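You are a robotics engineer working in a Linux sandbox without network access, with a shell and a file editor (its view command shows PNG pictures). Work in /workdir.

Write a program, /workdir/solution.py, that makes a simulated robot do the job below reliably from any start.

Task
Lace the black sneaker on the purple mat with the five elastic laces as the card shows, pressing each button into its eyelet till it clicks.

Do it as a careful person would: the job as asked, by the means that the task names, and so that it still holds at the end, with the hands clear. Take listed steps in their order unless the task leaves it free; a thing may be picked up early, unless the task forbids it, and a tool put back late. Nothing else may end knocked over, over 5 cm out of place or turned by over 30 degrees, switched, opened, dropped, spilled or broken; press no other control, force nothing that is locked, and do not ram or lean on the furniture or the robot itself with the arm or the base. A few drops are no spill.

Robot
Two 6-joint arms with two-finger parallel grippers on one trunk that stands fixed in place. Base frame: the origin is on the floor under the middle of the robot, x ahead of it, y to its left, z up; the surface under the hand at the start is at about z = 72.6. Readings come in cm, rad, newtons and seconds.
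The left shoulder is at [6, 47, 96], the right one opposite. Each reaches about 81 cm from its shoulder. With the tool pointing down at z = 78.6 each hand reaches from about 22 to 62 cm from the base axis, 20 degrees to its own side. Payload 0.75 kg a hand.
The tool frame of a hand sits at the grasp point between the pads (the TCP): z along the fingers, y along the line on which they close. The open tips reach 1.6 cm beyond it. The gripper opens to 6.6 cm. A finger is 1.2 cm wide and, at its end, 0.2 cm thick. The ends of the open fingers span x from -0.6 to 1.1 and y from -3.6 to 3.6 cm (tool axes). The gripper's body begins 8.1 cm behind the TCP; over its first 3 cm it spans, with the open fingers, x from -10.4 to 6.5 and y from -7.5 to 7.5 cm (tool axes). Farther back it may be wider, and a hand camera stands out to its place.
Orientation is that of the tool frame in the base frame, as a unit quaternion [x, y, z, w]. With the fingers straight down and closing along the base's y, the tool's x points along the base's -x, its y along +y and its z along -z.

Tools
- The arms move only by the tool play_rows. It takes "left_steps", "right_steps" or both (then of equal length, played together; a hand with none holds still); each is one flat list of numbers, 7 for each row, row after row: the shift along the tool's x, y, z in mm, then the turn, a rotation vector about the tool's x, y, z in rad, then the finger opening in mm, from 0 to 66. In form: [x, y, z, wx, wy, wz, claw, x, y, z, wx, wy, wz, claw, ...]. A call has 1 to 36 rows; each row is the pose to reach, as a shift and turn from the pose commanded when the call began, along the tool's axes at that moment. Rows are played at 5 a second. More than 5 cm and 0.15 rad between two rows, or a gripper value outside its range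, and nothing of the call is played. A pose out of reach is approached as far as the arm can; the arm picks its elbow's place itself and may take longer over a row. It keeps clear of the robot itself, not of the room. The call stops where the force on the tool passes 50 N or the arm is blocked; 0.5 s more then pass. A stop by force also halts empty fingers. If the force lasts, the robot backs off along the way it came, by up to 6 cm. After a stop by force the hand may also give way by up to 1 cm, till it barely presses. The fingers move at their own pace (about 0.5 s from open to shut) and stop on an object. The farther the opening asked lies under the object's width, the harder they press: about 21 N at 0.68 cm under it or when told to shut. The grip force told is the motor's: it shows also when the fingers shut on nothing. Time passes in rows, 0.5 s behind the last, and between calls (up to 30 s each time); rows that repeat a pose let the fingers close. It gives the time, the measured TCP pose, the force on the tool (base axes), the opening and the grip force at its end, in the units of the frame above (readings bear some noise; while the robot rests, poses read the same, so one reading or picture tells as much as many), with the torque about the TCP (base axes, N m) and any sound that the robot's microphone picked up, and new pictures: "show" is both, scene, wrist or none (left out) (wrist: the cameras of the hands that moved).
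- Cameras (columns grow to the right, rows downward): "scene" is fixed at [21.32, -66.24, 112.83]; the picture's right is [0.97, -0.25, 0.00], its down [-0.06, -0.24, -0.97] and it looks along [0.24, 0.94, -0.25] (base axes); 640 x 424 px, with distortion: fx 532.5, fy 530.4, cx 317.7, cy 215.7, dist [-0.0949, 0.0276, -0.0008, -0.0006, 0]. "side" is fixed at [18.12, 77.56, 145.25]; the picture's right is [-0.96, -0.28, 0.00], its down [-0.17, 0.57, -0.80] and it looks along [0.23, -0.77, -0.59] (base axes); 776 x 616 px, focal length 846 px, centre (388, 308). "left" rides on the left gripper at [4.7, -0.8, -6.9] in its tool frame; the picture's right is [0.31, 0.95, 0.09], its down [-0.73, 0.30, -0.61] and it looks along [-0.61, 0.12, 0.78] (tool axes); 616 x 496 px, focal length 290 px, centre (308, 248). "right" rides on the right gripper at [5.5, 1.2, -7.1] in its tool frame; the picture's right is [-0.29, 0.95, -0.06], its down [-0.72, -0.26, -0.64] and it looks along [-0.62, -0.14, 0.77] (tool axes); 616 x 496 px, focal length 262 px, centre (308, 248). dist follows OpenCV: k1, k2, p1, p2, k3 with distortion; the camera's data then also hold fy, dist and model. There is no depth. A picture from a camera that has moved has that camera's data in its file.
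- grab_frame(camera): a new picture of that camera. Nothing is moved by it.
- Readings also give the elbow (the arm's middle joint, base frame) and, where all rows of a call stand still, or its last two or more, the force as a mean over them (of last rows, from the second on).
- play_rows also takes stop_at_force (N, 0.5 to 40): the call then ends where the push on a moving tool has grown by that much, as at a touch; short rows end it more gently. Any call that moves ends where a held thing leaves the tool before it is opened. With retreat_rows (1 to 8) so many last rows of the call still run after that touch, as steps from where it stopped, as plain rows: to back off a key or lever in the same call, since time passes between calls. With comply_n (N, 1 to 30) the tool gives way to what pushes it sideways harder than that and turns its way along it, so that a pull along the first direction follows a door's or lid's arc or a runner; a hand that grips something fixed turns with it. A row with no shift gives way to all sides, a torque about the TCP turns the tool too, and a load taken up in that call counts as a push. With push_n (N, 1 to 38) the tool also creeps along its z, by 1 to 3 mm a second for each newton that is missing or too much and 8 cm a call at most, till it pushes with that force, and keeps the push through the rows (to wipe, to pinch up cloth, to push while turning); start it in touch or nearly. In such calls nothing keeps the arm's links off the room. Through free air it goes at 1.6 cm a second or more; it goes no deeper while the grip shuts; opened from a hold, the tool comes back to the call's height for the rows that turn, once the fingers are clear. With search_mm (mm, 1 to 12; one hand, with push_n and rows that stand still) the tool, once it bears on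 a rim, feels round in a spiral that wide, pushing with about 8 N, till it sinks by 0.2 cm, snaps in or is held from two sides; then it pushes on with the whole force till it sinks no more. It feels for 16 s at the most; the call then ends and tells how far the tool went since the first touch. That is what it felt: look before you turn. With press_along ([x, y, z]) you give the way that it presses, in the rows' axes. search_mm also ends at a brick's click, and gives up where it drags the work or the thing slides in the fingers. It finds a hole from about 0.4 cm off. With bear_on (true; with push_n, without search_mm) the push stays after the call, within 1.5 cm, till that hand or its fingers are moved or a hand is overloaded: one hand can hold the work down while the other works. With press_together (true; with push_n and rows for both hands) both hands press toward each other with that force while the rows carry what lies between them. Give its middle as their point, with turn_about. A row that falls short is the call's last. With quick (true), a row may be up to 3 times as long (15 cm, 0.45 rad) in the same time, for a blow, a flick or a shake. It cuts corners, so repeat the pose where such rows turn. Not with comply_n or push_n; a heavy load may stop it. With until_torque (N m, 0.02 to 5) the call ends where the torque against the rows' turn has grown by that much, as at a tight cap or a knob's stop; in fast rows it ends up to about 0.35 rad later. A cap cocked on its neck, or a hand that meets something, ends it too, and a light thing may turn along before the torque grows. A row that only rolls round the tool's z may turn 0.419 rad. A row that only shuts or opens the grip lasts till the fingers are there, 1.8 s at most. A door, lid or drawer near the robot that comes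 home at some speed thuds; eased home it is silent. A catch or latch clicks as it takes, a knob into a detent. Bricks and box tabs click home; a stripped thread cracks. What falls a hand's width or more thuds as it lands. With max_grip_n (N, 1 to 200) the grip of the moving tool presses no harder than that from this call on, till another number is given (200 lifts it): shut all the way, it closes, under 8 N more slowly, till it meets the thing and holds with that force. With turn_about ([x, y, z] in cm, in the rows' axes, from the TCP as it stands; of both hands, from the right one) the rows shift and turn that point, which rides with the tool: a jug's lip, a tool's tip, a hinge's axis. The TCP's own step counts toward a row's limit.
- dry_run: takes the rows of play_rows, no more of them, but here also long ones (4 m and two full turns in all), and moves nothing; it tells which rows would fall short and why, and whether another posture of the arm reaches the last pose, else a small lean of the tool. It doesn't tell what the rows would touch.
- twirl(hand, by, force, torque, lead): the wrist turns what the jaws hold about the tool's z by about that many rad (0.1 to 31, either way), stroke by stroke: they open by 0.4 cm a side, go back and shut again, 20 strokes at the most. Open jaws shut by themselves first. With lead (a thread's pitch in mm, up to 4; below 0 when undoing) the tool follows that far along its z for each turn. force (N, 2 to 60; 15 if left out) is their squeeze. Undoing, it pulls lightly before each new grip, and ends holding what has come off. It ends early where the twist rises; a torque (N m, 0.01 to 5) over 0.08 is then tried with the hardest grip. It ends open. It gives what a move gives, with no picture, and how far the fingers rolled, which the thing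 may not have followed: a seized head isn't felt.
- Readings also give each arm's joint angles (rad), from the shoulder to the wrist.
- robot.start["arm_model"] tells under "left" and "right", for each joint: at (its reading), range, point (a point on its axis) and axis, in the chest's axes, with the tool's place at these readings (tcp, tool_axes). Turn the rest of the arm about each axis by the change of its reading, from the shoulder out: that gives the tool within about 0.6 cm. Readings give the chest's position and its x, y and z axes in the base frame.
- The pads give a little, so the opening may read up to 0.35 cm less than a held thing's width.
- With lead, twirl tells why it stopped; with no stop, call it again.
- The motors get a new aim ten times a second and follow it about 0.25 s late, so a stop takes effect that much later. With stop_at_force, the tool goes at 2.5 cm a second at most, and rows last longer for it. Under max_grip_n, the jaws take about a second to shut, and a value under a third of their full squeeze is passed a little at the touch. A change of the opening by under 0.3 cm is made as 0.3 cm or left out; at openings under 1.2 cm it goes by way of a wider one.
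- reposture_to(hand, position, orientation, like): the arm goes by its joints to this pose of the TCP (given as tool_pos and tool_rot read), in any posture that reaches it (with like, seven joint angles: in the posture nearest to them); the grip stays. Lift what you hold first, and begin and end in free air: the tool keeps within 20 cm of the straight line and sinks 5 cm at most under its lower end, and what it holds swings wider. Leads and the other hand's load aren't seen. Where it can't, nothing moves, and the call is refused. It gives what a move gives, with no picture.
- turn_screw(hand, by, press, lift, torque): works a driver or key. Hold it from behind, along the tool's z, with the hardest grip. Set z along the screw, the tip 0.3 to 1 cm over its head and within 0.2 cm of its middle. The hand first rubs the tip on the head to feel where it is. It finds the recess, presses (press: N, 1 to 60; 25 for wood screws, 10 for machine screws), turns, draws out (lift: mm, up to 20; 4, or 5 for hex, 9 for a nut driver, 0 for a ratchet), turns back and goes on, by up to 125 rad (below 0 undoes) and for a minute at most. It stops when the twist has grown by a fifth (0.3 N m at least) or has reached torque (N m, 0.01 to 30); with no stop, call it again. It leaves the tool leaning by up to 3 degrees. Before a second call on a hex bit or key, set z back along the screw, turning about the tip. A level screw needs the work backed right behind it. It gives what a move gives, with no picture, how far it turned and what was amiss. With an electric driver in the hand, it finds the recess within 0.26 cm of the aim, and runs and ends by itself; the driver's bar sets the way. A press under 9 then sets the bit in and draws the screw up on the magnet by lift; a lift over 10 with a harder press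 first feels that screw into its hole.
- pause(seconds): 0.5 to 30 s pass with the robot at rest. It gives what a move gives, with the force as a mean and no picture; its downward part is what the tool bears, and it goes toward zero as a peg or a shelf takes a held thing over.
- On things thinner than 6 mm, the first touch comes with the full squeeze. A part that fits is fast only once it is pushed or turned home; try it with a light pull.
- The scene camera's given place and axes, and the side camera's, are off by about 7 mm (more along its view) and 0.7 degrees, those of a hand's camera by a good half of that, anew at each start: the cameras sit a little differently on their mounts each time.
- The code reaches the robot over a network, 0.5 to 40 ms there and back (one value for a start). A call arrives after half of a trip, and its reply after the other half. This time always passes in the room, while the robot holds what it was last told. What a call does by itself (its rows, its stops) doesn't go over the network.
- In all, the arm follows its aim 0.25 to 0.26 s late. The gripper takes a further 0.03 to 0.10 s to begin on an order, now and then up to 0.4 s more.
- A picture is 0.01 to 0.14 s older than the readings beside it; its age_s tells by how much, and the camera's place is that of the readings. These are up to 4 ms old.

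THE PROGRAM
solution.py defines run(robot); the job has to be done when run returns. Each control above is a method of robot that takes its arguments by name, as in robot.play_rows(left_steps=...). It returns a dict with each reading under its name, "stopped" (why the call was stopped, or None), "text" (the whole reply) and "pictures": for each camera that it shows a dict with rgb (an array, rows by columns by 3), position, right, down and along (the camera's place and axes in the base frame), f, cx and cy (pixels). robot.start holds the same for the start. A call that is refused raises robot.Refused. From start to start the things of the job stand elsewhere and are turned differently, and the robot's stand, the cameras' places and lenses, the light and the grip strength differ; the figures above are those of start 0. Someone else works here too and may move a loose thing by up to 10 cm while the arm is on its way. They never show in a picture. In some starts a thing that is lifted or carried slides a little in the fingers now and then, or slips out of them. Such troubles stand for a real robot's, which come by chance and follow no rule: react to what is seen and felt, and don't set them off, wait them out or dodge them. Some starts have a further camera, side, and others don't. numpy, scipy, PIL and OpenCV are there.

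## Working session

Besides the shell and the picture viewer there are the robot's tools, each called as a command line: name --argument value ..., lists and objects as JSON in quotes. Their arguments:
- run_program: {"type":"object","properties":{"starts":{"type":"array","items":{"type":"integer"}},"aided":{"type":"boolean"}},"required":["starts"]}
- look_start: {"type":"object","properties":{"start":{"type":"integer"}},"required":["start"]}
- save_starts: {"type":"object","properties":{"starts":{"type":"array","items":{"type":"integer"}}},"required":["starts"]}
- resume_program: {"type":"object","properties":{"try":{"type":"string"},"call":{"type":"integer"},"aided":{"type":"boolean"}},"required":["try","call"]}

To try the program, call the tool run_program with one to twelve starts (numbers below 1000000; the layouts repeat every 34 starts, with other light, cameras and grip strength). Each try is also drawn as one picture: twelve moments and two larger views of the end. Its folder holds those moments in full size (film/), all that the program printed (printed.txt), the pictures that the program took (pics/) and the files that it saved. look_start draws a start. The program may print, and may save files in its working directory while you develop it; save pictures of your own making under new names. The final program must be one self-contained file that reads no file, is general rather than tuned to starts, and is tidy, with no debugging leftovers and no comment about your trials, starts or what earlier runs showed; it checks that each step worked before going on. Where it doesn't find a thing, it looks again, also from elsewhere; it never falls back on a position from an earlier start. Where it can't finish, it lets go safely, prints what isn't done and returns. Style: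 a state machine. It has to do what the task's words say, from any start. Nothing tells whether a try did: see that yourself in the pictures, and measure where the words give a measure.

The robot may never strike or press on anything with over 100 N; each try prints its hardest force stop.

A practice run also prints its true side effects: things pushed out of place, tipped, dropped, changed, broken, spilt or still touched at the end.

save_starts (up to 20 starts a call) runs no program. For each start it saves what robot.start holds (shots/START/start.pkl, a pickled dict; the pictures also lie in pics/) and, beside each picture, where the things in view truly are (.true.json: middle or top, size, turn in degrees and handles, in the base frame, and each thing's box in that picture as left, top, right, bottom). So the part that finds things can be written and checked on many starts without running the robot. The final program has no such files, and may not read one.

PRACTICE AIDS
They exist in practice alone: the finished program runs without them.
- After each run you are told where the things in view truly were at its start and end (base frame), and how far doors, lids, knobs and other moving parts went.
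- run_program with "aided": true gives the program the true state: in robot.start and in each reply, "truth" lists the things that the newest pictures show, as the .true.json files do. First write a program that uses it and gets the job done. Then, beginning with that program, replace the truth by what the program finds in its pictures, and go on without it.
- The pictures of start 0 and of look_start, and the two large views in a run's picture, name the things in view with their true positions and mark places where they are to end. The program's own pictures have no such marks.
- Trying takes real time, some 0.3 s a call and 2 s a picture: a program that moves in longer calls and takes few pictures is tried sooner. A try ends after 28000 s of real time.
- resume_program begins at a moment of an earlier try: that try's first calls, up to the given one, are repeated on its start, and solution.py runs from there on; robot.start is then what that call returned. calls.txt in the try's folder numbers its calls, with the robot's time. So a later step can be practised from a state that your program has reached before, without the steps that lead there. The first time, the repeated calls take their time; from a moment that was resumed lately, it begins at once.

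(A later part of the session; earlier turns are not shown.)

```bash
cd /workdir && sed -n 300,560p src/60_job.py
```

```text
        if len(holders) == 2:
            return self.carry
        if holders:
            return self.turn_in if seated else self.offer
        if len(self.laced) == 2 * len(self.taken):
            self.block = None
            return self.choose
        return self.give_up

    def give_up(self):
        print('Not done:', ', '.join(f'the {colour} lace from eyelet {a} to {b}' for colour, a, b in LACING if {a, b} - set(self.laced)))
        return None

    # -- moves

    def park(self, hand):
        hand.opening = WIDE
        self.rig.swing(hand, stance(hand, [35, 24, 100], 0.8, 0.4))

    def withdraw(self, hand):
        back = hand.pose @ frame(None, [0, 0, -5])
        self.rig.go(hand, back, shifted(back, max(0, 90 - back[2, 3]) * UP))
        self.park(hand)

    def holders(self, count):
        """The hands that have a button, which must be so many."""
        hands = [hand for hand in self.rig.hands if hand.held is not None and hand.holds()]
        if len(hands) != count:
            raise Setback('a button has left the fingers')
        return hands

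    def grasp(self, hand, button):
        """Shut the fingers on the button at this pose."""
        self.rig.grip(hand, 0.0, look=True)
        if not hand.holds():
            raise Setback('the fingers have missed the button')
        hand.held, hand.sightings = squared(inverse(hand.pose) @ button), []
        note('grasped', hand.name, hand.gap, hand.held[:3, 3], np.degrees(spin_of(hand.held[:3, :3])))
        self.track_held(hand)
        hand.sightings = []

    def release(self, hand):
        """Ease off the push without any pull at the button, and open."""
        self.rig.grip(hand, 0.0, lean=0.7, rest=1)
        if hand.held is not None:
            hand.held = None
            self.rig.grip(hand, 2.0, lean=0.5)

    def slope(self):
        """How far the line of sight to the stud's end runs across the eyelet for each cm of depth."""
        hand = self.hand
        eye = carry(inverse(seat(self.eyelet[hand])) @ self.seat @ inverse(hand.held), hand.view.in_hand().eye) - STUD_END
        return 0.85 * eye[:2] / eye[2]

    def set_stud(self, aim):
        """Lower the stud onto a place of the eyelet's face along the line of sight, on which it meets that place at whatever distance."""
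        rig, hand, slope = self.rig, self.hand, self.slope()
        for side, depth in ((aim - 0.5 * slope, -0.85), (aim - 0.4 * slope, -0.4)):
            shift = (hand.shoe @ seat(self.eyelet[hand]))[:3, :3] @ np.r_[side, depth - STUD_LENGTH]
            rig.nudge(hand, shifted(hand.shoe @ self.seat @ inverse(hand.held), shift), carry(hand.held, STUD_END), look=True)
            self.track_held(hand)
            tip = self.sight_stud(False)
        axes, point = (hand.shoe @ seat(self.eyelet[hand]))[:3, :3], carry(hand.held, STUD_END)
        for step in range(10):
            depth, error = tip[2], aim + tip[2] * slope - tip[:2]
            aimed = np.linalg.norm(error) < 0.08 + 0.01 * step
            if depth > 0.15 or aimed and depth > -0.06:
                break
            if aimed or depth < -0.3:
                goal = 0.0 if aimed and depth > -0.3 else -0.17
                shift = axes @ (np.r_[aim + goal * slope, goal] - tip)
                rig.nudge(hand, shifted(hand.pose, shift), point, look=True, free=goal < 0)
            else:
                rig.move({hand: [hand.q + hand.wrist_step(axes[:, :2] @ error, point, axes @ np.r_[slope, 1])]}, look=True, free=False)
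            tip = self.sight_stud()
            note('touch', tip[:2] - tip[2] * slope, tip, 'wrist' if not aimed and depth > -0.3 else '', aim)
            if aimed and depth > -0.2 and tip[2] - depth < 0.03:
                break

    def push_home(self, aim, sure=False):
        """Push ever harder till the button clicks, slides in the fingers or, unless it is sure to be in the hole, does not sink.

        Gives where the stud's end has got.
        """
        rig, hand = self.rig, self.hand
        axes, axis = (hand.shoe @ seat(self.eyelet[hand]))[:3, :3], (hand.pose @ hand.held)[:3, 2]
        tip, depths, juts = self.stud_end(), [], [jut(hand.held)]
        for force in FORCES:
            if rig.clicked:
                break
            entering = force < 8 and tip[2] < 0.15
            aside = np.clip(aim - tip[:2], -0.12, 0.12) * [1, 1 if entering else 0.3]
            rig.bear(hand, carry(hand.held, STUD_END), 0.1 * axis, force * steep(axis), axes[:, :2] @ aside, 0.15 * entering)
            hand.sightings = []
            tip, (held, sight) = self.sight_stud(), fit_held([hand.view], self.colour, hand.held, 0.5, 0)
            juts.append(jut(held) if sight > 0.3 else juts[-1])
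            slide = np.median(juts[:4]) - juts[-1]
            note(f'push{force}', tip, hand.force, jut(held), sight)
            tip[2] -= slide * (slide > 0.06)
            depths.append(tip[2])
            if np.linalg.norm(tip[:2] - aim) > (0.5 if force < 6 or sure else 0.35) or tip[2] > STUD_LENGTH + 0.4 or slide > 0.16:
                break
            if force >= 14 and not sure and tip[2] - depths[1] < 0.02 * len(depths) and tip[2] < 0.27:
                break
            if np.linalg.norm(hand.force) > 43:
                break
        return tip

    def comes_free(self):
        """Lift gently: whether the stud leaves the shoe, as it does from the rim, or sticks in its eyelet."""
        hand = self.hand
        depth = self.sight_stud(False)[2]
        for force in (1, 2.5, 4, 5):
            self.rig.bear(hand, carry(hand.held, STUD_END), 0.25 * UP, force * UP)
            rise = depth - self.sight_stud(False)[2]
            note('lift', force, rise, hand.force)
            if rise > 0.35:
                self.track_held(hand)
                return True
        return False

    # -- plans

    def lean_cost(self, hand, lean):
        """How ill a button that leans so in the fingers suits the hand's eyelet."""
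        try:
            return seat_for(hand, grip_frame(lean), hand.shoe, self.eyelet[hand], self.laced)[0] + ((lean - LEANS[0]) / 0.15) ** 2
        except Setback:
            return 100 - lean

    def plan_pick(self, slot):
        """The button's pose in the block's frame, turned as the hand best takes it, and its pose in the fingers."""
        hand, choices = self.left, []
        for lean in LEANS:
            grip, later = grip_frame(lean), self.lean_cost(hand, lean)
            for yaw in np.arange(0, 2 * np.pi, 0.2):
                button = stand(slot, self.colour, 1) @ frame(about_z(yaw))
                tool = self.block @ lifted(button, 1.5) @ inverse(grip)
                away = angle_between((self.block @ button)[:2, 0], (hand.chain.shoulder - tool[:3, 3])[:2])
                choices.append((later + away ** 2 + (self.block @ button)[0, 0], tool, (button, grip)))
        return best_posture(hand, choices)[2]

    def plan_hover(self):
        """The tool poses with the left button over its eyelet and the right one waiting beside."""
        left, right = self.rig.hands
        self.seat = seat_for(left, left.held, left.shoe, self.eyelet[left], self.laced)[1]
        wait = waiting_pose(right, self.eyelet[right], self.colour, self.seat @ inverse(left.held), self.seat)
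        return {left: left.shoe @ lifted(self.seat, 2.2) @ inverse(left.held), right: right.shoe @ wait}

    # -- looks

    def slots(self):
        if self.colours is None:
            return [list(SPAN)] * len(SLOTS)
        return [[None if k in self.taken else colour] for k, colour in enumerate(self.colours)]

    def find_block(self):
        view = self.left.view
        pose = search_block(view, self.block[:3, 3], 5, self.slots(), azimuth_of(self.block) + np.arange(-0.2, 0.21, 0.1))[0]
        fits = [fit_block([view], guess, self.colours, self.taken, [1, 1, 1.5, 0.06, 0.06, 0.1]) for guess in (pose, self.block)]
        fit = max(fits, key=lambda f: f.support.sum())
        note('find block', fit.pose[:3, 3] - self.block[:3, 3], np.degrees(spin_of(fit.pose[:3, :3])), fit.support)
        if len(fit.seen) < 4:
            raise Setback('the block is not where it was')
        self.block = fit.pose

    def track_block(self, slot, loose):
        fit = fit_block([self.left.view], self.block, self.colours, self.taken, [loose + 0.05] * 3 + [0.015, 0.015, 0.02])
        note('  block', fit.pose[:3, 3] - self.block[:3, 3], fit.support)
        if (slot, 1) not in fit.seen and len(fit.seen) < 2:
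            raise Setback('the button is not where it was')
        self.block = fit.pose

    def screened(self, hand):
        """The hand's picture, told what hides the shoe in it: its own button and the other hand."""
        other = self.rig.other(hand)
        middles = carry(inverse(hand.pose) @ other.pose, BALLS[:, :3])
        hand.view.screens = list(zip(middles, 0.8 * BALLS[:, 3]))
        if hand.held is not None:
            hand.view.screens += [(carry(hand.held, [0, 0, z]), radius) for z, radius in ((0, 0.82), (1.1, 0.27))]
        return hand.view

    def identify_shoe(self, hand):
        """Whether the hand's picture shows beyond doubt which eyelet is which."""
        self.track_held(hand)
        for reach, turn in ((4, 0.2), (13, 0.6)):
            fit = find_shoe(self.screened(hand), level(hand.shoe), self.laced, reach, turn)
            note('identify', hand.name, reach, offset(hand.shoe, fit.pose), fit.seen, fit.missed, fit.score, fit.lead)
            if len(fit.seen) >= 4 and fit.score > 1.2 and fit.lead > 0.9:
                other = self.rig.other(hand)
                hand.shoe = fit.pose
                if shoe_gap(hand.shoe, other.shoe) > 4:
                    other.shoe = hand.shoe
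                return True
        return False

    def follow_shoe(self, hand):
        """Find the shoe again after a move of some centimetres."""
        self.track_held(hand)
        fit = find_shoe(self.screened(hand), hand.shoe, self.laced, 1.4, 0)
        note('follow', hand.name, offset(hand.shoe @ seat(self.eyelet[hand]), fit.pose @ seat(self.eyelet[hand])), fit.seen, fit.missed, fit.score, fit.lead)
        if not fit.seen or len(fit.missed) > len(fit.seen):
            raise Setback('the shoe is not where it was')
        hand.shoe = fit.pose

    def sight_stud(self, sliding=True):
        """Follow the shoe through a short move, and give where the stud's end is. sliding: the shoe keeps its height."""
        hand, k = self.hand, self.eyelet[self.hand]
        if not hand.holds() and not self.rig.clicked:
            raise Setback('the button has left the fingers')
        sigma = [0.2, 0.2, 0.005, 0.001, 0.001, 0.015] if sliding else [0.2] * 3 + [0.015] * 3
        fit = fit_shoe([self.screened(hand)], hand.shoe, self.laced, sigma, 0.2)
        if len(fit.missed) > len(fit.seen):
            fit = find_shoe(hand.view, hand.shoe, self.laced, 1.4, 0)
        note('  shoe', hand.name, offset(hand.shoe @ seat(k), fit.pose @ seat(k)), fit.seen, fit.missed)
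        if fit.seen:
            hand.shoe = fit.pose
        elif k in fit.missed and not self.rig.clicked:
            raise Setback('the eyelet is not where it was')
        return self.stud_end()

    def stud_end(self):
        """Where the stud's end is: beside the middle of its eyelet, and how deep under the rim."""
        hand = self.hand
        tip = carry(inverse(hand.shoe @ seat(self.eyelet[hand])) @ hand.pose @ hand.held, STUD_END) - [0, 0, HEAD_HALF]
        return tip - self.rim * np.r_[self.slope(), 1]

    def track_held(self, hand):
        """Follow the button in the fingers by its last pictures."""
        hand.sightings = hand.sightings[-2:] + [hand.view]
        held, sight = fit_held(hand.sightings, self.colour, hand.held, 0.5, 0.4 * (len(hand.sightings) > 1))
        note('  held', hand.name, hand.gap, held[:3, 3], np.degrees(spin_of(held[:3, :3]))[1], carry(held, STUD_END), sight)
        if sight > 0.25:
            hand.held = held


def lookout(hand, place):
    """A posture from which the hand's camera looks down and inward."""
    return stance(hand, place, 1.57, 0.15, [0, 1, 0])


def miss(hand, tool):
    return np.linalg.norm(carry(tool, NIP) - carry(hand.pose, NIP))


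def azimuth_of(pose):
    return np.arctan2(pose[1, 0], pose[0, 0])


def level(pose):
    return frame(about_z(azimuth_of(pose)), pose[:3, 3])


def squared(held):
    """The pose that a button takes when the pads shut on it."""
    return frame(about_y(np.arctan2(held[0, 2], held[2, 2])), held[:3, 3] * [1, 0, 1])


def run(robot):
    Job(robot).run()
```

```bash
cd /workdir && cat src/30_vision.py
```

```text
# ---------------------------------------------------------------- shapes

def turned(profile, count=24):
    """Points of a body that is round about z, from (radius, height) pairs."""
    a = np.linspace(0, 2 * np.pi, count, endpoint=False)
    return np.array([[r * np.cos(t), r * np.sin(t), z] for r, z in profile for t in a])


def finger_corners(gap, side, length):
    """The wedge at a finger's end, in the tool frame."""
    return np.array([[x, side * (gap / 2 + y), TIP_Z - back] for back in (0, length)
                     for x in (-0.08 - 0.36 * back, 0.91 + 0.20 * back) for y in (0.097 * back, 0.16 + 0.44 * back)])


TIP_X, TIP_Z = 0.415, 1.48

# A button's frame sits in the middle of its head; z points along the stud.
HEAD_RADIUS, HEAD_HALF, STUD_LENGTH = 0.55, 0.6, 0.62
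STUD_END = np.array([0, 0, HEAD_HALF + STUD_LENGTH])
STUD = turned([(0.21, 0.6), (0.21, 1.17), (0.11, 1.3)], 16)
HEAD = turned([(0.36, -0.60), (0.49, -0.545), (0.55, -0.41), (0.55, 0.6)], 32)

# Middles and outward axes of the eyelets' faces: the left row from the toe up, then the right row.
# The shoe's frame has x toward the heel and z up.
EYELETS = np.array([[-5.447, 2.115, 1.998], [-3.605, 2.312, 2.538], [-1.673, 2.427, 3.146], [0.160, 2.479, 3.701],
                    [2.157, 2.587, 4.135], [-5.411, -1.896, 1.979], [-3.475, -2.086, 2.544], [-1.692, -2.200, 3.077],
                    [0.133, -2.250, 3.585], [2.127, -2.314, 4.024]])
EYELET_AXES = unit([[-0.180, 0.136, 0.974], [-0.176, 0.192, 0.965], [-0.153, 0.296, 0.943], [-0.128, 0.445, 0.886],
                    [-0.110, 0.553, 0.826], [-0.157, -0.175, 0.972], [-0.147, -0.258, 0.955], [-0.118, -0.376, 0.919],
                    [-0.086, -0.553, 0.828], [-0.104, -0.645, 0.757]])
HOLE = turned([(0.265, HEAD_HALF)])

# The block's frame lies in the middle of its buttons' heads, with x along its row of slots and z up.
SLOTS = 3.5 * np.arange(-2, 3)
SPAN = {'white': 4.2, 'orange': 5.1, 'blue': 5.43}

# Mixes of red, green and blue in which a button is brighter than whatever lies around it.
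TINTS = {'blue': [-1.0, 0.7, 0.3], 'orange': [1.0, -0.2, -0.8], 'redder than wood': [1.0, -1.2, -0.2]}
ON_WOOD = {'blue': 'blue', 'orange': 'redder than wood', 'white': 'white'}
IN_AIR = {'blue': ['blue', 'any'], 'orange': ['orange', 'any'], 'white': ['any']}


# ---------------------------------------------------------------- pictures

def behind(eye, points, middle, radius):
    """Which points a ball hides from the eye."""
    along = unit(points - eye) @ (middle - eye)
    return (along > 0) & (along < np.linalg.norm(points - eye, axis=-1)) & (np.sum((middle - eye) ** 2) - along ** 2 < radius ** 2)


class View:
    """A hand camera's picture, placed by the arm's readings."""

    def __init__(self, picture, hand):
        self.rgb = picture['rgb']
        self.f, self.centre = picture['f'], np.array([picture['cx'], picture['cy']])
        self.gap = hand.gap
        axes = Rotation.from_matrix(np.column_stack([picture['right'], picture['down'], picture['along']])).as_matrix()
        self.mount = inverse(hand.pose) @ frame(axes, picture['position'])
        self.layers, self.screens = {}, []
        self.place(hand.pose, hand.camera_fix)

    def place(self, tool, camera_fix):
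        self.tool, self.camera_fix = tool, camera_fix
        self.pose = tool @ camera_fix @ self.mount
        self.eye = self.pose[:3, 3]
        return self

    def in_hand(self, camera_fix=None):
        """The same picture, placed in the tool's frame."""
        return copy.copy(self).place(np.eye(4), self.camera_fix if camera_fix is None else camera_fix)

    def layer(self, name):
        if name not in self.layers:
            rgb = self.rgb.astype(np.float32)
            if name in TINTS:
                image = rgb @ np.float32(TINTS[name])
            elif name in (0, 1, 2):
                image = rgb[..., name]
            else:
                image = rgb.min(axis=2) if name == 'white' else -rgb.max(axis=2) if name == 'dark' else -rgb.mean(axis=2)
            self.layers[name] = cv2.GaussianBlur(image, (0, 0), 0.7)
        return self.layers[name]

    def depth(self, points):
        return (np.asarray(points) - self.eye) @ self.pose[:3, 2]

    def project(self, points):
        p = (np.asarray(points) - self.eye) @ self.pose[:3, :3]
        return p[..., :2] / np.maximum(p[..., 2:], 0.5) * self.f + self.centre

    def ray(self, uv):
        uv = (np.asarray(uv, float) - self.centre) / self.f
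        return unit(np.concatenate([uv, np.ones_like(uv[..., :1])], axis=-1) @ self.pose[:3, :3].T)

    def at_height(self, uv, z):
        ray = self.ray(uv)
        return self.eye + ray * ((z - self.eye[2]) / np.minimum(ray[..., 2], -0.05))[..., None]

    def sample(self, name, uv, outside=None):
        mode = {'mode': 'nearest'} if outside is None else {'cval': outside}
        return map_coordinates(self.layer(name), [uv[..., 1], uv[..., 0]], order=1, **mode)

    def fall(self, name, inner, outer):
        """By how much a layer falls from inner to outer; 'any' counts every change of colour."""
        if name == 'any':
            return np.sqrt(sum(self.fall(channel, inner, outer) ** 2 for channel in range(3)) / 2)
        return self.sample(name, inner) - self.sample(name, outer)

    def inside(self, points, margin=3):
        uv = self.project(points)
        size = np.array(self.rgb.shape[1::-1])
        return (self.depth(points) > 2) & np.all((uv > margin) & (uv < size - 1 - margin), axis=-1)

    def clear(self, points, margin=0.06):
        """Which points are in the picture and not behind the hand's own fingers or the screens (balls in the tool frame)."""
        back = inverse(self.tool)
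        eye, ends = carry(back, self.eye), carry(back, points)
        seen = self.inside(points)
        for side in (-1, 1):
            walls = np.array([[0, 0, 1], [1, 0, 0.20], [-1, 0, 0.36], [0, -side, -0.097], [0, side, 0.44]])
            limits = walls @ [0, side * self.gap / 2, TIP_Z] + np.array([0, 0.91, 0.08, 0, 0.16]) + margin
            rate = (ends - eye) @ walls.T
            part = (limits - walls @ eye) / np.where(abs(rate) < 1e-9, 1e-9, rate)
            enter = np.where(rate < 0, part, 0).max(axis=-1)
            leave = np.where(rate >= 0, part, 1).min(axis=-1)
            seen &= enter >= np.minimum(leave, 1)
        for middle, radius in self.screens:
            seen &= ~behind(eye, ends, middle, radius)
        return seen

    def outline(self, points, spacing=2.5):
        """Points along the outline of a convex body, and the outward directions there in the picture."""
        uv = self.project(points)
        hull = cv2.convexHull(uv.astype(np.float32), returnPoints=False).ravel()
        hull = np.r_[hull, hull[0]]
        edges = np.diff(uv[hull], axis=0)
        run = np.r_[0, np.cumsum(np.linalg.norm(edges, axis=1) + 1e-9)]
        count = int(np.clip(run[-1] / spacing, 12, 160))
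        at = (np.arange(count) + 0.5) / count * run[-1]
        k = np.searchsorted(run, at) - 1
        part = ((at - run[k]) / np.diff(run)[k])[:, None]
        depth = self.depth(points)[:, None]
        part = part * depth[hull[k]] / (part * depth[hull[k]] + (1 - part) * depth[hull[k + 1]])
        rim = points[hull[k]] + part * (points[hull[k + 1]] - points[hull[k]])
        normals = unit(edges[k][:, ::-1] * [1, -1] + 1e-9)
        return rim, normals * np.sign(((self.project(rim) - uv.mean(axis=0)) * normals).sum(axis=1))[:, None]

    def edges(self, name, uv, normals, reach):
        """Along each normal, where the layer falls most steeply, and by how much."""
        along = np.arange(-reach - 1, reach + 1.01, 0.25)
        line = uv[:, None] + along[:, None] * normals[:, None]
        fall = self.fall(name, line[:, :-8], line[:, 8:])
        best = fall.argmax(axis=1)
        k = np.clip(best, 1, fall.shape[1] - 2)
        a, b, c = (fall[np.arange(len(uv)), k + i] for i in (-1, 0, 1))
        place = along[k + 4] + 0.125 * np.clip((a - c) / np.minimum(a - 2 * b + c, -1e-6), -1, 1)
        return place, np.where(best == k, b, 0.0)


class Fit:
    """A pose fitted to outlines, with its information matrix and how well each part was seen."""

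    def __init__(self, pose, information, support, counts):
        self.pose, self.information, self.support, self.counts = pose, information, support, counts


def fit_outlines(parts, guess, sigma, reaches, expected=None, mask=None):
    """Move a rigid body till its outlines lie on the edges in the pictures.

    parts: (view, layer, points of a convex part in the body's frame); sigma: how far the body may
    lie from expected, along and about its own axes; mask(view, points): which points can be seen.
    """
    pose, expected = guess, guess if expected is None else expected
    prior = np.diag(1 / np.asarray(sigma, float) ** 2)
    for reach in reaches:
        information, support, counts = prior.copy(), [], []
        error = inverse(pose) @ expected
        pull = prior @ np.r_[error[:3, 3], spin_of(error[:3, :3])]
        for view, layer, points in parts:
            rim, normals = view.outline(carry(pose, points))
            seen = view.clear(rim) if mask is None else mask(view, rim)
            rim, normals = rim[seen], normals[seen]
            counts.append(len(rim))
            if len(rim) < 4:
                support.append(0.0)
                continue
            uv = view.project(rim)
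            place, fall = view.edges(layer, uv, normals, reach)
            good = fall > np.clip(0.25 * np.percentile(fall, 75), 4, 14)
            weight = good / (1 + (place / (0.3 * reach)) ** 2) / 0.6 ** 2
            support.append(float(np.mean(good & (abs(place) < 1.0))))
            slope = np.column_stack([((view.project(rim + 0.01 * axis) - uv) * normals).sum(axis=1) / 0.01
                                     for axis in pose[:3, :3].T])
            jac = np.hstack([slope, np.cross(carry(inverse(pose), rim), slope)])
            information += (jac.T * weight) @ jac
            pull += (jac.T * weight) @ place
        step = np.linalg.solve(information, pull)
        pose = pose @ frame(spin(step[3:]), step[:3])
    return Fit(pose, information, np.array(support), np.array(counts))


def find_camera_fix(views):
    """From pictures of the open fingers: how the camera truly sits on the hand, and how well that fits."""
    views = [view.in_hand(np.eye(4)) for view in views]
    eye = views[0].eye
    start = frame(None, eye)
    parts = [(view, 'dark', finger_corners(view.gap, side, 3.2) - eye) for view in views for side in (-1, 1)]
    axes = axes_along([TIP_X, 0, TIP_Z] - eye)
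    ticks = np.arange(-1.3, 1.31, 0.1)
    across = np.array(list(itertools.product(ticks, ticks))) @ axes[:, :2].T
    found = []
    for depth in np.arange(-2.0, 2.01, 0.2):
        total = np.zeros(len(across))
        for view, layer, points in parts:
            rim, normals = view.outline(points + eye + depth * axes[:, 2], 5.0)
            keep = rim[:, 2] - depth * axes[2, 2] > TIP_Z - 2.4
            uv = view.project(rim[keep] + across[:, None])
            fall = view.fall(layer, uv - 2.5 * normals[keep], uv + 2.5 * normals[keep])
            total += np.tanh(fall / 50).mean(axis=1)
        found.append((total.max(), shifted(start, depth * axes[:, 2] + across[total.argmax()])))
    fits = []
    for _, pose in sorted(found, key=lambda f: -f[0])[:6]:
        def near_tip(view, points, lift=pose[2, 3] - eye[2]):
            return view.inside(points) & (points[..., 2] - lift > TIP_Z - 2.4)
        fits.append(fit_outlines(parts, pose, [0.6] * 3 + [0.007] * 3, (4, 3, 2, 2, 2), start, near_tip))
    fit = max(fits, key=lambda f: f.support.mean())
    return inverse(fit.pose @ inverse(start)), min(fit.support[0::2].max(), fit.support[1::2].max())
```

```bash
cd /workdir && cat src/40_find.py
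```

```text
# ---------------------------------------------------------------- finding things

# How a band on the block differs from the wood beside it, in log red, green and blue.
BAND_ON_WOOD = {'white': [0.07, 0.27, 0.55], 'orange': [0.02, -0.33, -0.9], 'blue': [-1.05, -0.3, 0.45]}


def search_block(view, middle, radius, slots, azimuths, cell=0.175):
    """Where the block lies around middle: its frame, the match from 0 to 1 and the colour in each slot.

    slots: for each slot the colours that it may hold, with None for an empty one.
    """
    ticks = np.arange(-radius - 10, radius + 10, cell)
    ground = middle + np.stack(np.meshgrid(ticks, ticks, [0.0]), axis=-1)[:, :, 0]
    uv = view.project(ground).astype(np.float32)
    plan = cv2.remap(np.log(view.rgb.astype(np.float32) + 12), uv[..., 0], uv[..., 1], cv2.INTER_LINEAR)
    plan[~view.clear(ground)] = 0
    bright = np.log(np.percentile(view.rgb[..., 0], 90) + 12)
    length, flank, half = round(4.2 / cell), round(1.4 / cell), (len(ticks) - 1) / 2
    within = np.hypot(ticks, ticks[:, None]) < radius
    best = (-1.0, None, None)
    for azimuth in azimuths:
        turn = cv2.getRotationMatrix2D((half, half), np.degrees(azimuth), 1)
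        strips = cv2.blur(cv2.warpAffine(plan, turn, plan.shape[:2]), (2, length))
        red, green, blue = np.moveaxis(strips, -1, 0)
        not_wood = (4 * np.maximum(0.3 - (red - blue), 0) + 4 * np.maximum(0.1 - (green - blue), 0)
                    + 2 * np.maximum(bright - 0.6 - red, 0))
        match = {}
        for colour in set().union(*slots):
            sides = []
            for way in (flank, -flank):
                change = strips - np.roll(strips, way, axis=1)
                if colour is None:
                    value = 0.45 - np.linalg.norm(change, axis=-1)
                else:
                    sign = np.float32(BAND_ON_WOOD[colour])
                    part = change @ sign / (sign @ sign)
                    value = np.minimum(part, 1) - np.linalg.norm(change - part[..., None] * sign, axis=-1) / np.linalg.norm(sign)
                sides.append(value - np.roll(not_wood, way, axis=1))
            match[colour] = cv2.blur(cv2.dilate(np.maximum(np.minimum(*sides), 0), np.ones((1, 5))), (3, 1))
        values = [np.array([np.roll(match[c], -round(x / cell), axis=1) for c in colours]) for x, colours in zip(SLOTS, slots)]
        total = sum(v.max(axis=0) for v in values) * within / len(slots)
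        row, column = np.unravel_index(total.argmax(), total.shape)
        if total[row, column] > best[0]:
            spot = middle + np.r_[(cv2.invertAffineTransform(turn) @ [column, row, 1] - half) * cell, 0]
            best = (total[row, column], frame(about_z(azimuth), spot),
                    [colours[v[:, row, column].argmax()] for v, colours in zip(values, slots)])
    return best[1], best[0], best[2]


def stand(slot, colour, end):
    """The frame of a button in the block, in the block's frame; end is 1 on the left and -1 on the right."""
    return frame(axes_along(-UP, [0, 1, 0]), [SLOTS[slot], end * SPAN[colour] / 2, 0])


def fit_block(views, guess, colours, taken, sigma):
    """The pose of the block from the outlines of its buttons and holes; also which of them were seen well."""
    marks = [(view, slot, end) for view in views for slot in range(len(SLOTS)) for end in (1, -1)]
    parts = [(view, 'hole' if slot in taken else ON_WOOD[colours[slot]],
              carry(stand(slot, colours[slot], end), HOLE if slot in taken else HEAD)) for view, slot, end in marks]
    depth = np.median(np.maximum(views[-1].depth(carry(guess, SLOTS[:, None] * [1, 0, 0])), 8))
    reaches = np.maximum(np.array([0.25, 0.18, 0.12, 0.08, 0, 0]) * views[-1].f / depth, [3, 3, 3, 2, 2, 2])
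    starts = [guess, climb(outline_score(parts, guess, 0.25), guess, np.minimum(sigma, [0.6, 0.6, 0.9, 0.035, 0.035, 0.06]))]
    fit = max((fit_outlines(parts, pose, sigma, reaches, guess) for pose in starts), key=lambda f: f.support.sum())
    fit.seen = [(slot, end) for (view, slot, end), support in zip(marks, fit.support) if view is views[-1] and support > 0.5]
    return fit


def climb(score, pose, sigma, rounds=5, count=400):
    """Search near pose for the best score, by ever closer random tries along and about its axes."""
    random = np.random.default_rng(0)
    sigma = np.asarray(sigma, float)
    mean, spread = np.zeros(6), sigma
    for _ in range(rounds):
        tries = mean + spread * random.standard_normal((count, 6))
        poses = np.tile(np.eye(4), (count, 1, 1))
        poses[:, :3, :3], poses[:, :3, 3] = spin(tries[:, 3:]), tries[:, :3]
        values = score(pose @ poses) - 0.004 * ((tries / sigma) ** 2).sum(axis=1)
        best = tries[np.argsort(-values)[:count // 20]]
        mean, spread = best.mean(axis=0), 1.2 * best.std(axis=0) + 0.03 * sigma
    return pose @ frame(spin(mean[3:]), mean[:3])


def outline_score(parts, pose, width, mask=None):
    """A function that tells for poses near pose how well the parts' outlines lie on edges."""
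    rims = []
    for view, layer, points in parts:
        rim, normals = view.outline(carry(pose, points), 4.0)
        seen = view.clear(rim) if mask is None else mask(view, rim)
        pixels = max(1.2, width * view.f / view.depth(rim).mean())
        rims.append((view, layer, carry(inverse(pose), rim[seen]), pixels * normals[seen]))
    count = max(1, sum(len(r[2]) for r in rims))

    def score(poses):
        total = np.zeros(len(poses))
        for view, layer, rim, outward in rims:
            uv = view.project(carry_all(poses, rim))
            total += np.tanh(view.fall(layer, uv - outward, uv + outward) / (25 if layer == 'any' else 60)).sum(axis=1)
        return total / count
    return score


def find_rings(view):
    """Places in the picture of dark discs inside a bright rim."""
    grey = cv2.resize(view.rgb.min(axis=2), None, fx=2, fy=2, interpolation=cv2.INTER_CUBIC)
    grey = cv2.GaussianBlur(grey, (0, 0), 0.8)
    seen = []
    for level in np.geomspace(30, 230, 18):
        contours, tree = cv2.findContours((grey > level).astype(np.uint8), cv2.RETR_CCOMP, cv2.CHAIN_APPROX_NONE)
        for k, contour in enumerate(contours):
            if tree[0, k, 3] >= 0 and 8 <= len(contour) <= 200:
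                m = cv2.moments(contour)
                box = np.sqrt(max(m['mu20'] * m['mu02'] - m['mu11'] ** 2, 0))
                if m['m00'] > 6 and m['m00'] ** 2 > 0.96 * 4 * np.pi * box > 5 * (m['mu20'] + m['mu02']):
                    seen.append([m['m10'] / m['m00'] / 2 - 0.25, m['m01'] / m['m00'] / 2 - 0.25])
    seen = np.reshape(seen, (-1, 2))
    return seen[(np.linalg.norm(seen[:, None] - seen, axis=-1) < 1.2).sum(axis=1) >= 3]


def seat(k):
    """The frame of a button that sits in eyelet k, in the shoe's frame; its x points to the toe."""
    return frame(axes_along(-EYELET_AXES[k], [-1, 0, 0]), EYELETS[k] + HEAD_HALF * EYELET_AXES[k])


def shoe_marks(view, pose, laced):
    """The eyelets that face the camera and the buttons in the shoe, as (eyelet, layer, points)."""
    marks, eye = [], carry(inverse(pose), view.eye)
    for k in range(len(EYELETS)):
        facing = unit(eye - EYELETS[k]) @ EYELET_AXES[k]
        if k not in laced and any(behind(eye, EYELETS[k], seat(n)[:3, 3], 0.7) for n in laced):
            continue
        if k in laced and facing > 0:
            marks.append((k, laced[k], carry(seat(k), HEAD)))
        elif facing > 0.3:
            marks.append((k, 'hole', carry(seat(k), HOLE)))
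    return marks


def search_shoe(view, guess, laced, reach, turn):
    """Poses of the shoe near guess at which its eyelets and buttons meet rings and colours."""
    scale = view.f / max(view.depth(carry(guess, EYELETS)).mean(), 8.0)
    free = np.full(view.rgb.shape[:2], 255, np.uint8)
    rings = np.round(find_rings(view)).astype(int).clip(0, np.array(free.shape[::-1]) - 1)
    free[rings[:, 1], rings[:, 0]] = 0
    view.layers['ring'] = np.exp(-(cv2.distanceTransform(free, cv2.DIST_L2, 5) / (0.45 * scale)) ** 2)
    for colour in set(laced.values()):
        tinted = np.clip(view.layer(colour) / 25 - (4 if colour == 'white' else 0.6), 0, 1)
        view.layers['spot ' + colour] = (cv2.GaussianBlur(tinted, (0, 0), 0.3 * scale)
                                         - 0.7 * cv2.GaussianBlur(tinted, (0, 0), 1.0 * scale)) * 1.5
    spots = [('spot ' + laced[k], seat(k)[:3, 3]) if k in laced else ('ring', EYELETS[k]) for k in range(len(EYELETS))]

    def score(poses):
        return sum(view.sample(layer, view.project(carry_all(poses, point[None])), 0.0)[:, 0] for layer, point in spots) / len(spots)

    ticks = np.arange(-reach, reach + 0.01, 0.45)
    shifts = np.array(list(itertools.product(ticks, ticks, (-1.0, 0, 1.0) if reach > 3 else (0,))))
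    middle = frame(None, EYELETS.mean(axis=0))
    found = []
    for angle in np.arange(-turn, turn + 0.001, 0.1):
        poses = np.tile(guess @ middle @ frame(about_z(angle)) @ inverse(middle), (len(shifts), 1, 1))
        poses[:, :3, 3] += shifts
        values = score(poses)
        found += [(values[k], poses[k]) for k in np.argsort(-values)[:12]]
    picks = []
    for _, pose in sorted(found, key=lambda f: -f[0]):
        apart = [np.linalg.norm(view.project(carry(pose, EYELETS)) - view.project(carry(p, EYELETS)), axis=1).mean() for p in picks]
        if len(picks) < 4 and min(apart, default=np.inf) > scale:
            picks.append(pose)
    return [climb(lambda poses: score(poses @ inverse(middle)), pose @ middle, [0.4, 0.4, 0.8, 0.03, 0.03, 0.05]) @ inverse(middle)
            for pose in picks]


def fit_shoe(views, guess, laced, sigma, loose=0.15):
    """The pose of the shoe from the outlines of its eyelets and buttons; also which of them were seen well."""
    middle = frame(None, EYELETS.mean(axis=0))
    marks = [(view, *mark) for view in views for mark in shoe_marks(view, guess, laced)]
    parts = [(view, layer, points - middle[:3, 3]) for view, _, layer, points in marks]
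    pose = guess @ middle
    if loose:
        pose = climb(outline_score(parts, pose, 0.12), pose, np.minimum(sigma, loose * np.array([1, 1, 1.5, 0.1, 0.1, 0.1])))
    fit = fit_outlines(parts, pose, sigma, (2.5, 2, 1.5, 1.5), guess @ middle)
    fit.pose = fit.pose @ inverse(middle)
    fit.seen = sorted({k for (view, k, _, _), support in zip(marks, fit.support) if view is views[-1] and support > 0.6})
    fit.missed = sorted({k for (_, k, _, _), support, count in zip(marks, fit.support, fit.counts) if count >= 10 and support < 0.35})
    fit.score = np.sum((fit.support - 0.45) * np.minimum(fit.counts / 12, 1) * (fit.counts >= 4))
    return fit


def find_shoe(view, guess, laced, reach, turn):
    """The best fit of the shoe near guess; its lead tells how much better it is than any that takes one eyelet for another."""
    def fit_at(pose):
        fit = fit_shoe([view], pose, laced, min(1.0, reach / 3) * np.array([1, 1, 1, 0.08, 0.08, 0.1]))
        fit.score -= 0.5 * (shoe_gap(fit.pose, guess) / reach) ** 2
        return fit

    fits = [fit_at(pose) for pose in [guess, *search_shoe(view, guess, laced, reach, turn)]]
    best = max(fits, key=lambda fit: fit.score)
    row = (EYELETS[4] - EYELETS[0] + EYELETS[9] - EYELETS[5]) / 8
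    fits += [fit_at(best.pose @ frame(None, shift)) for shift in (row, -row)]
    best = max(fits, key=lambda fit: fit.score)
    spots = view.project(carry(best.pose, EYELETS))
    pitch = np.linalg.norm(spots[4] - spots[0]) / 4
    rivals = [fit.score for fit in fits if np.median(np.linalg.norm(view.project(carry(fit.pose, EYELETS)) - spots, axis=1)) > pitch / 2]
    best.lead = best.score - max(rivals, default=0)
    return best


def shoe_gap(a, b):
    """How far the eyelets lie apart at two poses of the shoe."""
    return np.linalg.norm(carry(a, EYELETS) - carry(b, EYELETS), axis=1).mean()


def scan(view, score, pose, reach, step, depths, count):
    """The best poses, each apart from the others, among shifts of pose across and along the line of sight."""
    axes = axes_along(pose[:3, 3] - view.eye)
    ticks = np.arange(-reach, reach + 0.001, step)
    shifts = np.array(list(itertools.product(ticks, ticks, depths)))
    poses = np.tile(pose, (len(shifts), 1, 1))
    poses[:, :3, 3] += shifts @ axes.T
    values, best = score(poses) - 0.05 * (shifts[:, :2] ** 2).sum(axis=1) / reach ** 2, []
    while len(best) < count and values.max() > -np.inf:
        best.append(values.argmax())
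        values[np.linalg.norm(shifts[:, :2] - shifts[best[-1], :2], axis=1) < 0.3] = -np.inf
    return poses[best]


def fit_hanging(view, colour, guess, reach):
    """The pose of a button that hangs on its band with the stud up."""
    parts = [(view, layer, HEAD) for layer in IN_AIR[colour]]
    poses = scan(view, outline_score(parts[:1], guess, 0.15), guess, reach, 0.1, reach * np.array([-0.5, 0, 0.5]), 6)
    fits = [fit_outlines(parts, pose, [1, 1, 1, 0.05, 0.05, 0.01], (4, 3, 2, 2, 1.5)) for pose in poses]
    return max(fits, key=lambda fit: fit.support.mean() - 0.1 * np.sum((fit.pose[:3, 3] - guess[:3, 3]) ** 2) / reach ** 2)


def fit_standing(view, colour, guess):
    """The pose of a button that stands in the shoe, which may have slid a little; also how well it is seen."""
    place = frame(None, guess[:3, 3])
    parts = [(view, colour, HEAD @ guess[:3, :3].T)]
    sigma = [0.15, 0.15, 0.01, 0.005, 0.005, 0.005]
    fit = fit_outlines(parts, climb(outline_score(parts, place, 0.12), place, sigma), sigma, (3, 2, 2, 1.5), place)
    return fit.pose @ inverse(place) @ guess if fit.support[0] > 0.5 else guess, fit.support[0]


def fit_held(views, colour, guess, slide, swivel):
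    """The pose in the tool frame of a button between the fingers, which may have slid and swivelled so far from guess.

    Also gives how well its head is seen. The button keeps its place from picture to picture, the ground behind it does not.
    """
    views = [view.in_hand() for view in views]
    last = views[-1]
    last.gap, last.screens = 2 * HEAD_RADIUS, []
    way = unit(unit(np.cross([0, 1, 0], guess[:3, 3] - last.eye)) + guess[:3, 2])
    slips = np.array(list(itertools.product(np.arange(-slide, slide + 0.001, 0.025), (-0.06, -0.03, 0, 0.03, 0.06))))
    shifts = slips[:, :1] * way + (slips[:, 1:] - guess[1, 3]) * [0, 1, 0]

    def evidence(rim, normals, layer, scale):
        uv = last.project(rim + shifts[:, None])
        return np.mean([np.tanh(view.fall(layer, uv - 1.2 * normals, uv + 1.2 * normals) / scale) for view in views], axis=0)

    found = []
    for angle in np.arange(-swivel, swivel + 0.001, 0.05):
        pose = guess @ frame(about_y(angle))
        rim, normals = last.outline(carry(pose, HEAD))
        seen = last.clear(rim)
        head = np.mean([evidence(rim[seen], normals[seen], layer, 60) for layer in IN_AIR[colour]], axis=0).sum(axis=1) / max(seen.sum(), 1)
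        cover = cv2.convexHull(last.project(carry(pose, 1.1 * HEAD)).astype(np.float32))
        rim, normals = last.outline(carry(pose, STUD), 1.5)
        seen = last.clear(rim) & [cv2.pointPolygonTest(cover, (float(u), float(v)), False) < 0 for u, v in last.project(rim)]
        stud = (evidence(rim[seen], normals[seen], 'any', 30) - 0.35).sum(axis=1) * 0.02
        score = head + stud - 0.12 * abs(slips[:, 0]) - 0.3 * abs(angle)
        best = score.argmax()
        found.append((score[best], shifted(pose, shifts[best]), head[best]))
    return max(found, key=lambda f: f[0])[1:]
```

```bash
cd /workdir && cat tools/mk.sh tools/ed.py tools/dbg.py tools/x0.py tools/x2.py tools/d.sh tools/pr.py tools/v.py tools/resume.py tools/show.py tools/tr.py tools/tt.py tools/drift.py; ls runs | tail -30
```

```text
#!/bin/bash
# build an experiment: sources + debugging aids + the experiment file
cd /workdir; cat src/[1-9]*.py tools/dbg.py $1 > solution.py; python3 -c "import ast;ast.parse(open('solution.py').read())"
def sub(p,*pairs):
    p='/workdir/'+p; s=open(p).read()
    for a,b in pairs:
        assert a in s,(p,a)
        s=s.replace(a,b)
    open(p,'w').write(s)
def span(p,a,b,new):
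    p='/workdir/'+p; s=open(p).read(); i=s.index(a); j=s.index(b,i); open(p,'w').write(s[:i]+new+s[j:])
G,A,V,F,P,J=['src/%s.py'%n for n in ('10_geometry','20_arm','30_vision','40_find','50_postures','60_job')]


# ---- debugging aids (not part of the final program)
import pickle as _pickle, traceback as _traceback
def _slim(rep):
    rep = dict(rep)
    rep['pictures'] = {k: {**p, 'rgb': cv2.imencode('.jpg', np.ascontiguousarray(p['rgb'][..., ::-1]), [cv2.IMWRITE_JPEG_QUALITY, 93, cv2.IMWRITE_JPEG_SAMPLING_FACTOR, cv2.IMWRITE_JPEG_SAMPLING_FACTOR_444])[1]} for k, p in (rep.get('pictures') or {}).items()}
    return rep
class Spy:
    def __init__(self, robot):
        self._r = robot; self.start = robot.start; self.Refused = robot.Refused; self.log = [('start', {}, _slim(robot.start))]
        self.f = open('debug.txt', 'w'); self.truth = robot.start.get('truth'); self.time = robot.start.get('time_s'); self.states = []
    def __getattr__(self, name):
        def call(**kw):
            rep = getattr(self._r, name)(**kw)
            self.log.append((name, kw, _slim(rep)))
            if isinstance(rep, dict) and rep.get('truth'): self.truth = rep['truth']
            if isinstance(rep, dict) and 'time_s' in rep: self.time = rep['time_s']
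            return rep
        return call
    def note(self, *a):
        if a[0] == 'STATE': self.states.append((len(self.log) - 1, a[1], _snapshot(JOB)))
        with np.printoptions(precision=2, suppress=True, linewidth=200):
            print(f'[{len(self.log)-1} t={self.time}]', *[round(x, 3) if isinstance(x, float) else x for x in a], file=self.f, flush=True)
    def save(self):
        _pickle.dump(self.log, open('log.pkl', 'wb')); _pickle.dump(self.states, open('states.pkl', 'wb'))
RESUME = None
def _convert(x, f):
    if isinstance(x, dict): return {_convert(k, f): _convert(v, f) for k, v in x.items()}
    if isinstance(x, (list, tuple, set)): return type(x)(_convert(v, f) for v in x)
    return f(x)
def _snapshot(job):
    plain = lambda o, skip: _convert({k: v for k, v in vars(o).items() if k not in skip}, lambda x: '@' + x.name if isinstance(x, Hand) else x)
    return _pickle.dumps((job.first, plain(job, ('rig', 'first', 'calibrate')), plain(job.rig, ('robot',)), [plain(h, ('chain', 'view', 'sightings')) for h in job.rig.hands]))
_init = Job.__init__
def _init_job(job, robot):
    global JOB
    JOB = job
    if RESUME:
        first, attrs, rig, hands = _pickle.loads(RESUME[1]); robot.start = {**first, **robot.start}; robot.log[0] = ('start', {}, _slim(robot.start))
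    job.first = {k: v for k, v in robot.start.items() if k not in ('pictures', 'truth', 'text')}
    _init(job, robot)
    if RESUME:
        for o, d in zip((job, job.rig, *job.rig.hands), (attrs, rig, *hands)):
            vars(o).update(_convert(d, lambda x: getattr(job.rig, x[1:]) if isinstance(x, str) and x[:1] == '@' else x))
        for h in job.rig.hands: job.rig.look(h)
        job.calibrate = getattr(job, RESUME[0])
Job.__init__ = _init_job
def truth_near(hand):
    B = [t for t in (SPY.truth or []) if 'button' in t['name']]
    if not B: return ''
    t = min(B, key=lambda t: np.linalg.norm(np.array(t['centre']) - carry(hand.pose, NIP)))
    return t['centre'], t['tilt']
experiment = run
def run(robot):
    global note, SPY
    SPY = spy = Spy(robot); note = spy.note
    try:
        experiment(spy)
    except Exception:
        note(_traceback.format_exc()); print(_traceback.format_exc()[-600:])
    finally:
        spy.save()
MOST_SETBACKS = 3

MOST_SETBACKS = 2
_push = Job.push_home
def push_home(self, *a):
    global FORCES
    keep = FORCES
    if SPY.log[-1][2][self.hand.name + '_grip_force'] > 30: FORCES = range(2, 19, 4)
    try: return _push(self, *a)
    finally: FORCES = keep
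Job.push_home = push_home
#!/bin/bash
# d.sh run first last [pattern]: debug lines between two calls
awk -v a=$2 -v b=$3 '{n=substr($1,2)+0; if(n>=a&&n<=b)print}' /workdir/runs/$1/debug.txt | grep -E "${4:-\] [a-zA-Z]}" | sed -E 's/ t=[0-9.]*//; s/  +/ /g; s/\[ /[/g; s/ \]/]/g; s/([ [-])0\./\1./g' | cut -c1-${W:-170}
"""pr.py run : one line for each try at an eyelet"""
import re,sys
for run in sys.argv[1:]:
    print('==',run); line=''; last=''
    for l in open(f'/workdir/runs/{run}/debug.txt'):
        m=re.match(r'\[(\d+) t=\S+\] (\S+)(.*)',l)
        if not m: continue
        V=[[round(100*float(x)) for x in g.split()] for g in re.findall(r'\[([-\d. e]*)\]',m[3])] if m[2].startswith(('touch','push')) else None
        if m[2]=='touch': last=f'{m[1]} land {V[0][0]},{V[0][1]} d{V[1][2]} |'
        elif m[2].startswith('push'): line=(line or last)+f' {V[0][2]}'; end=f' @{V[0][0]},{V[0][1]} F{V[1][2]/100:.0f}'
        elif m[2] in('CLICK','aim','SETBACK','STATE'):
            if line: print(line+end,m[2]+m[3] if m[2] in('CLICK','SETBACK') else '')
            line=''
"""v.py run r k cols hand:i ... : crops round the fingertips"""
exec(open('/workdir/tools/show.py').read())
log=load(sys.argv[1]); r,k,cols=map(int,sys.argv[2:5]); ims=[]
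for a in sys.argv[5:]:
    h={'l':'left','r':'right','s':'scene','d':'side'}[a[0]]; i=int(a[1:])
    while h not in log[i][2]['pictures']: i-=1
    if a[0] in 'sd' or r==0:
        im=pic(log,i,h)['rgb']
        if r: im=cv2.resize(im,None,fx=2*r*k/im.shape[1],fy=2*r*k/im.shape[1],interpolation=cv2.INTER_AREA)
        cv2.putText(im,a,(4,14),0,0.5,(255,255,0)); ims.append(im); continue
    H=view_at(log,i,h); v=H.view
    ims.append(crop(v,v.project(carry(H.pose,[0.4,0,2.0])),r,k,label=a[0]+str(i),gain=1.2))
grid(ims,cols,'/workdir/view/a.png')
"""resume.py run call [state] : append the job's state at that call to solution.py"""
import pickle,sys
S=[s for s in pickle.load(open(f'/workdir/runs/{sys.argv[1]}/states.pkl','rb')) if s[0]==int(sys.argv[2])][-1]
open('/workdir/solution.py','a').write(f'\nRESUME = ({(sys.argv[3:] or [S[1]])[0]!r}, {S[2]!r})\n'); print(S[:2])
exec(open('/workdir/tools/lib.py').read())
from plot import grid
def load(run): return pickle.load(open(f'/workdir/runs/{run}/log.pkl','rb'))
def pic(log,i,h):
    p=dict(log[i][2]['pictures'][h])
    if p['rgb'].ndim<3: p['rgb']=np.ascontiguousarray(cv2.imdecode(p['rgb'],1)[...,::-1])
    return p
def view_at(log,i,h,fix=None):
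    H=Hand(h,log[0][2])
    for j in range(i+1): H.read(log[j][2])
    if fix is not None: H.camera_fix=fix
    H.view=View(pic(log,i,h),H); return H
def fixof(run,h): return pickle.loads(pickle.load(open(f'/workdir/runs/{run}/states.pkl','rb'))[-1][2])[3][h=='right']['camera_fix']
def camfix(log,h,idx=(0,1,2)): return find_camera_fix([view_at(log,i,h).view for i in idx])[0]
def crop(view,centre,r,k,bodies=(),label='',gain=1.0):
    c=np.round(centre).astype(int)
    M=np.array([[k,0,(r-c[0]+0.5)*k-0.5],[0,k,(r-c[1]+0.5)*k-0.5]],float)
    im=cv2.warpAffine(np.clip(view.rgb*float(gain),0,255).astype(np.uint8),M,(2*r*k,2*r*k),flags=cv2.INTER_CUBIC)
    for pts,col in bodies:
        uv=view.project(pts)*k+M[:,2]
        cv2.polylines(im,[np.round(cv2.convexHull(uv.astype(np.float32))*16).astype(np.int32)],True,col,1,cv2.LINE_AA,4)
    cv2.putText(im,label,(4,14),0,0.5,(255,255,0)); return im
def trace(log,h):
    """per call: (i, q, q_cmd, tau, pose, cmd)"""
    H=Hand(h,log[0][2]); cmd=H.pose; out=[]
    for i,(name,kw,rep) in enumerate(log):
        if not i: continue
        if h+'_steps' in kw and name=='play_rows':
            r=np.array(kw[h+'_steps'][-7:]); cmd=cmd@frame(spin(r[3:6]),r[:3]/10)
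        if name=='reposture_to' and kw['hand']==h: cmd=frame(Rotation.from_quat(kw['orientation']).as_matrix(),kw['position'])
        if h+'_tool_pos' not in rep: continue
        H.read(rep); P=H.chain.postures(cmd)
        qc=min(P,key=lambda q:abs(q-H.q).sum()) if P else H.q*np.nan; J=H.chain.jacobian(H.q)
        out.append((i,H.q,qc,J[:3].T@H.force/100+J[3:].T@np.array(rep[h+'_wrist_torque']),H.pose,cmd))
    return out
def snap(run,call):
    S=[s for s in pickle.load(open(f'/workdir/runs/{run}/states.pkl','rb')) if s[0]<=call][-1]; _,job,rig,hands=pickle.loads(S[2]); return job,dict(zip(('left','right'),hands))
"""tr.py run first last name [step]: true places, printed when they change; sounds and stops"""
import pickle,sys
log=pickle.load(open(f'/workdir/runs/{sys.argv[1]}/log.pkl','rb')); a,b=int(sys.argv[2]),int(sys.argv[3]); name=sys.argv[4]; tol=float(sys.argv[5]) if len(sys.argv)>5 else 0.15
last=[]
for i,(n,kw,r) in enumerate(log):
    T=[t for t in r.get('truth') or [] if name in t['name']]
    new=[t for t in T if not any(max(abs(x-y) for x,y in zip(t['centre'],u['centre']))<tol and abs(t.get('tilt',0)-u.get('tilt',0))<4 for u in last)]
    if new: last=[u for u in last if any(max(abs(x-y) for x,y in zip(t['centre'],u['centre']))<tol for t in T if t not in new)]+new if len(T)>=len(last) else last+new
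    if a<=i<=b and (new or r.get('heard') or r.get('stopped')): print(i,*[f"{t['centre']}/{t.get('tilt')}/{t.get('yaw')}".replace(',','') for t in new],r.get('heard') or '',r.get('stopped') or '')
"""tt.py run hand first last: the true button nearest to the fingers, in the tool frame"""
exec(open('/workdir/tools/show.py').read())
log=load(sys.argv[1]); h=sys.argv[2]; H=Hand(h,log[0][2]); T=[]
for i,(n,kw,r) in enumerate(log[:int(sys.argv[4])+1]):
    H.read(r); T=[t for t in r.get('truth') or [] if 'button' in t['name']]
    if i>=int(sys.argv[3]) and T:
        P=carry(inverse(H.pose),[t['centre'] for t in T]); ref=P[k] if 0 else globals().get('ref',NIP); k=np.linalg.norm(P-ref,axis=1).argmin(); ref=P[k]; t=T[k]
        with np.printoptions(precision=2): print(i,t['centre'],t['tilt'],P[k],H.gap,r[h+'_grip_force'],H.force.round(),r.get('heard') or '')
"""for each push: the hand's motion since the touch in the eyelet's axes (true button, read tool), and the force beyond the touch"""
exec(open('/workdir/tools/show.py').read())
import re
for run in sys.argv[1:]:
    log=load(run); eps=[]; print('==',run)
    for l in open(f'/workdir/runs/{run}/debug.txt'):
        m=re.match(r'\[(\d+) t=\S+\] (\S+)(.*)',l)
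        if not m: continue
        if m[2]=='touch': land=re.findall(r'\[(.*?)\]',m[3])[0]
        if m[2]=='push2': eps.append([int(m[1])-1,0,np.array(land.split(),float),''])
        if m[2].startswith('push'): eps[-1][1]=int(m[1])
        if m[2]=='CLICK': eps[-1][3]='CLICK'
        if m[2]=='lift': eps[-1][3]+=' L%s:%.0f/%.0f'%(m[3].split()[0],*[100*float(x) for x in m[3].split()[1:3]])
    for a,b,land,c in eps[:24]:
        job,H=snap(run,a); h=job['hand'][1:]; k=job['eyelet']['@'+h]; R=(H[h]['shoe']@job['seat'])[:3,:3]; X=Hand(h,log[0][2]); P=[]
        for i in range(a,b+1): X.read(log[i][2]); P.append(carry(X.pose,NIP))
        D=(np.array(P[1:])-P[0])@R*100
        print(a,k,'%.0f,%.0f |'%tuple(land*100),' '.join('%.0f,%.0f,%.0f'%tuple(d) for d in D),c)
008_start9
009_start9
010_start9
011_start9
012_start11
012_start3
012_start4
013_start4
014_start4
015_start4
016_start2
016_start9
017_start35
017_start36
017_start38
017_start41
017_start45
017_start63
018_start35
018_start36
018_start38
018_start41
019_start36
019_start41
020_start36
020_start41
021_start41
022_start36
022_start41
023_start41
```

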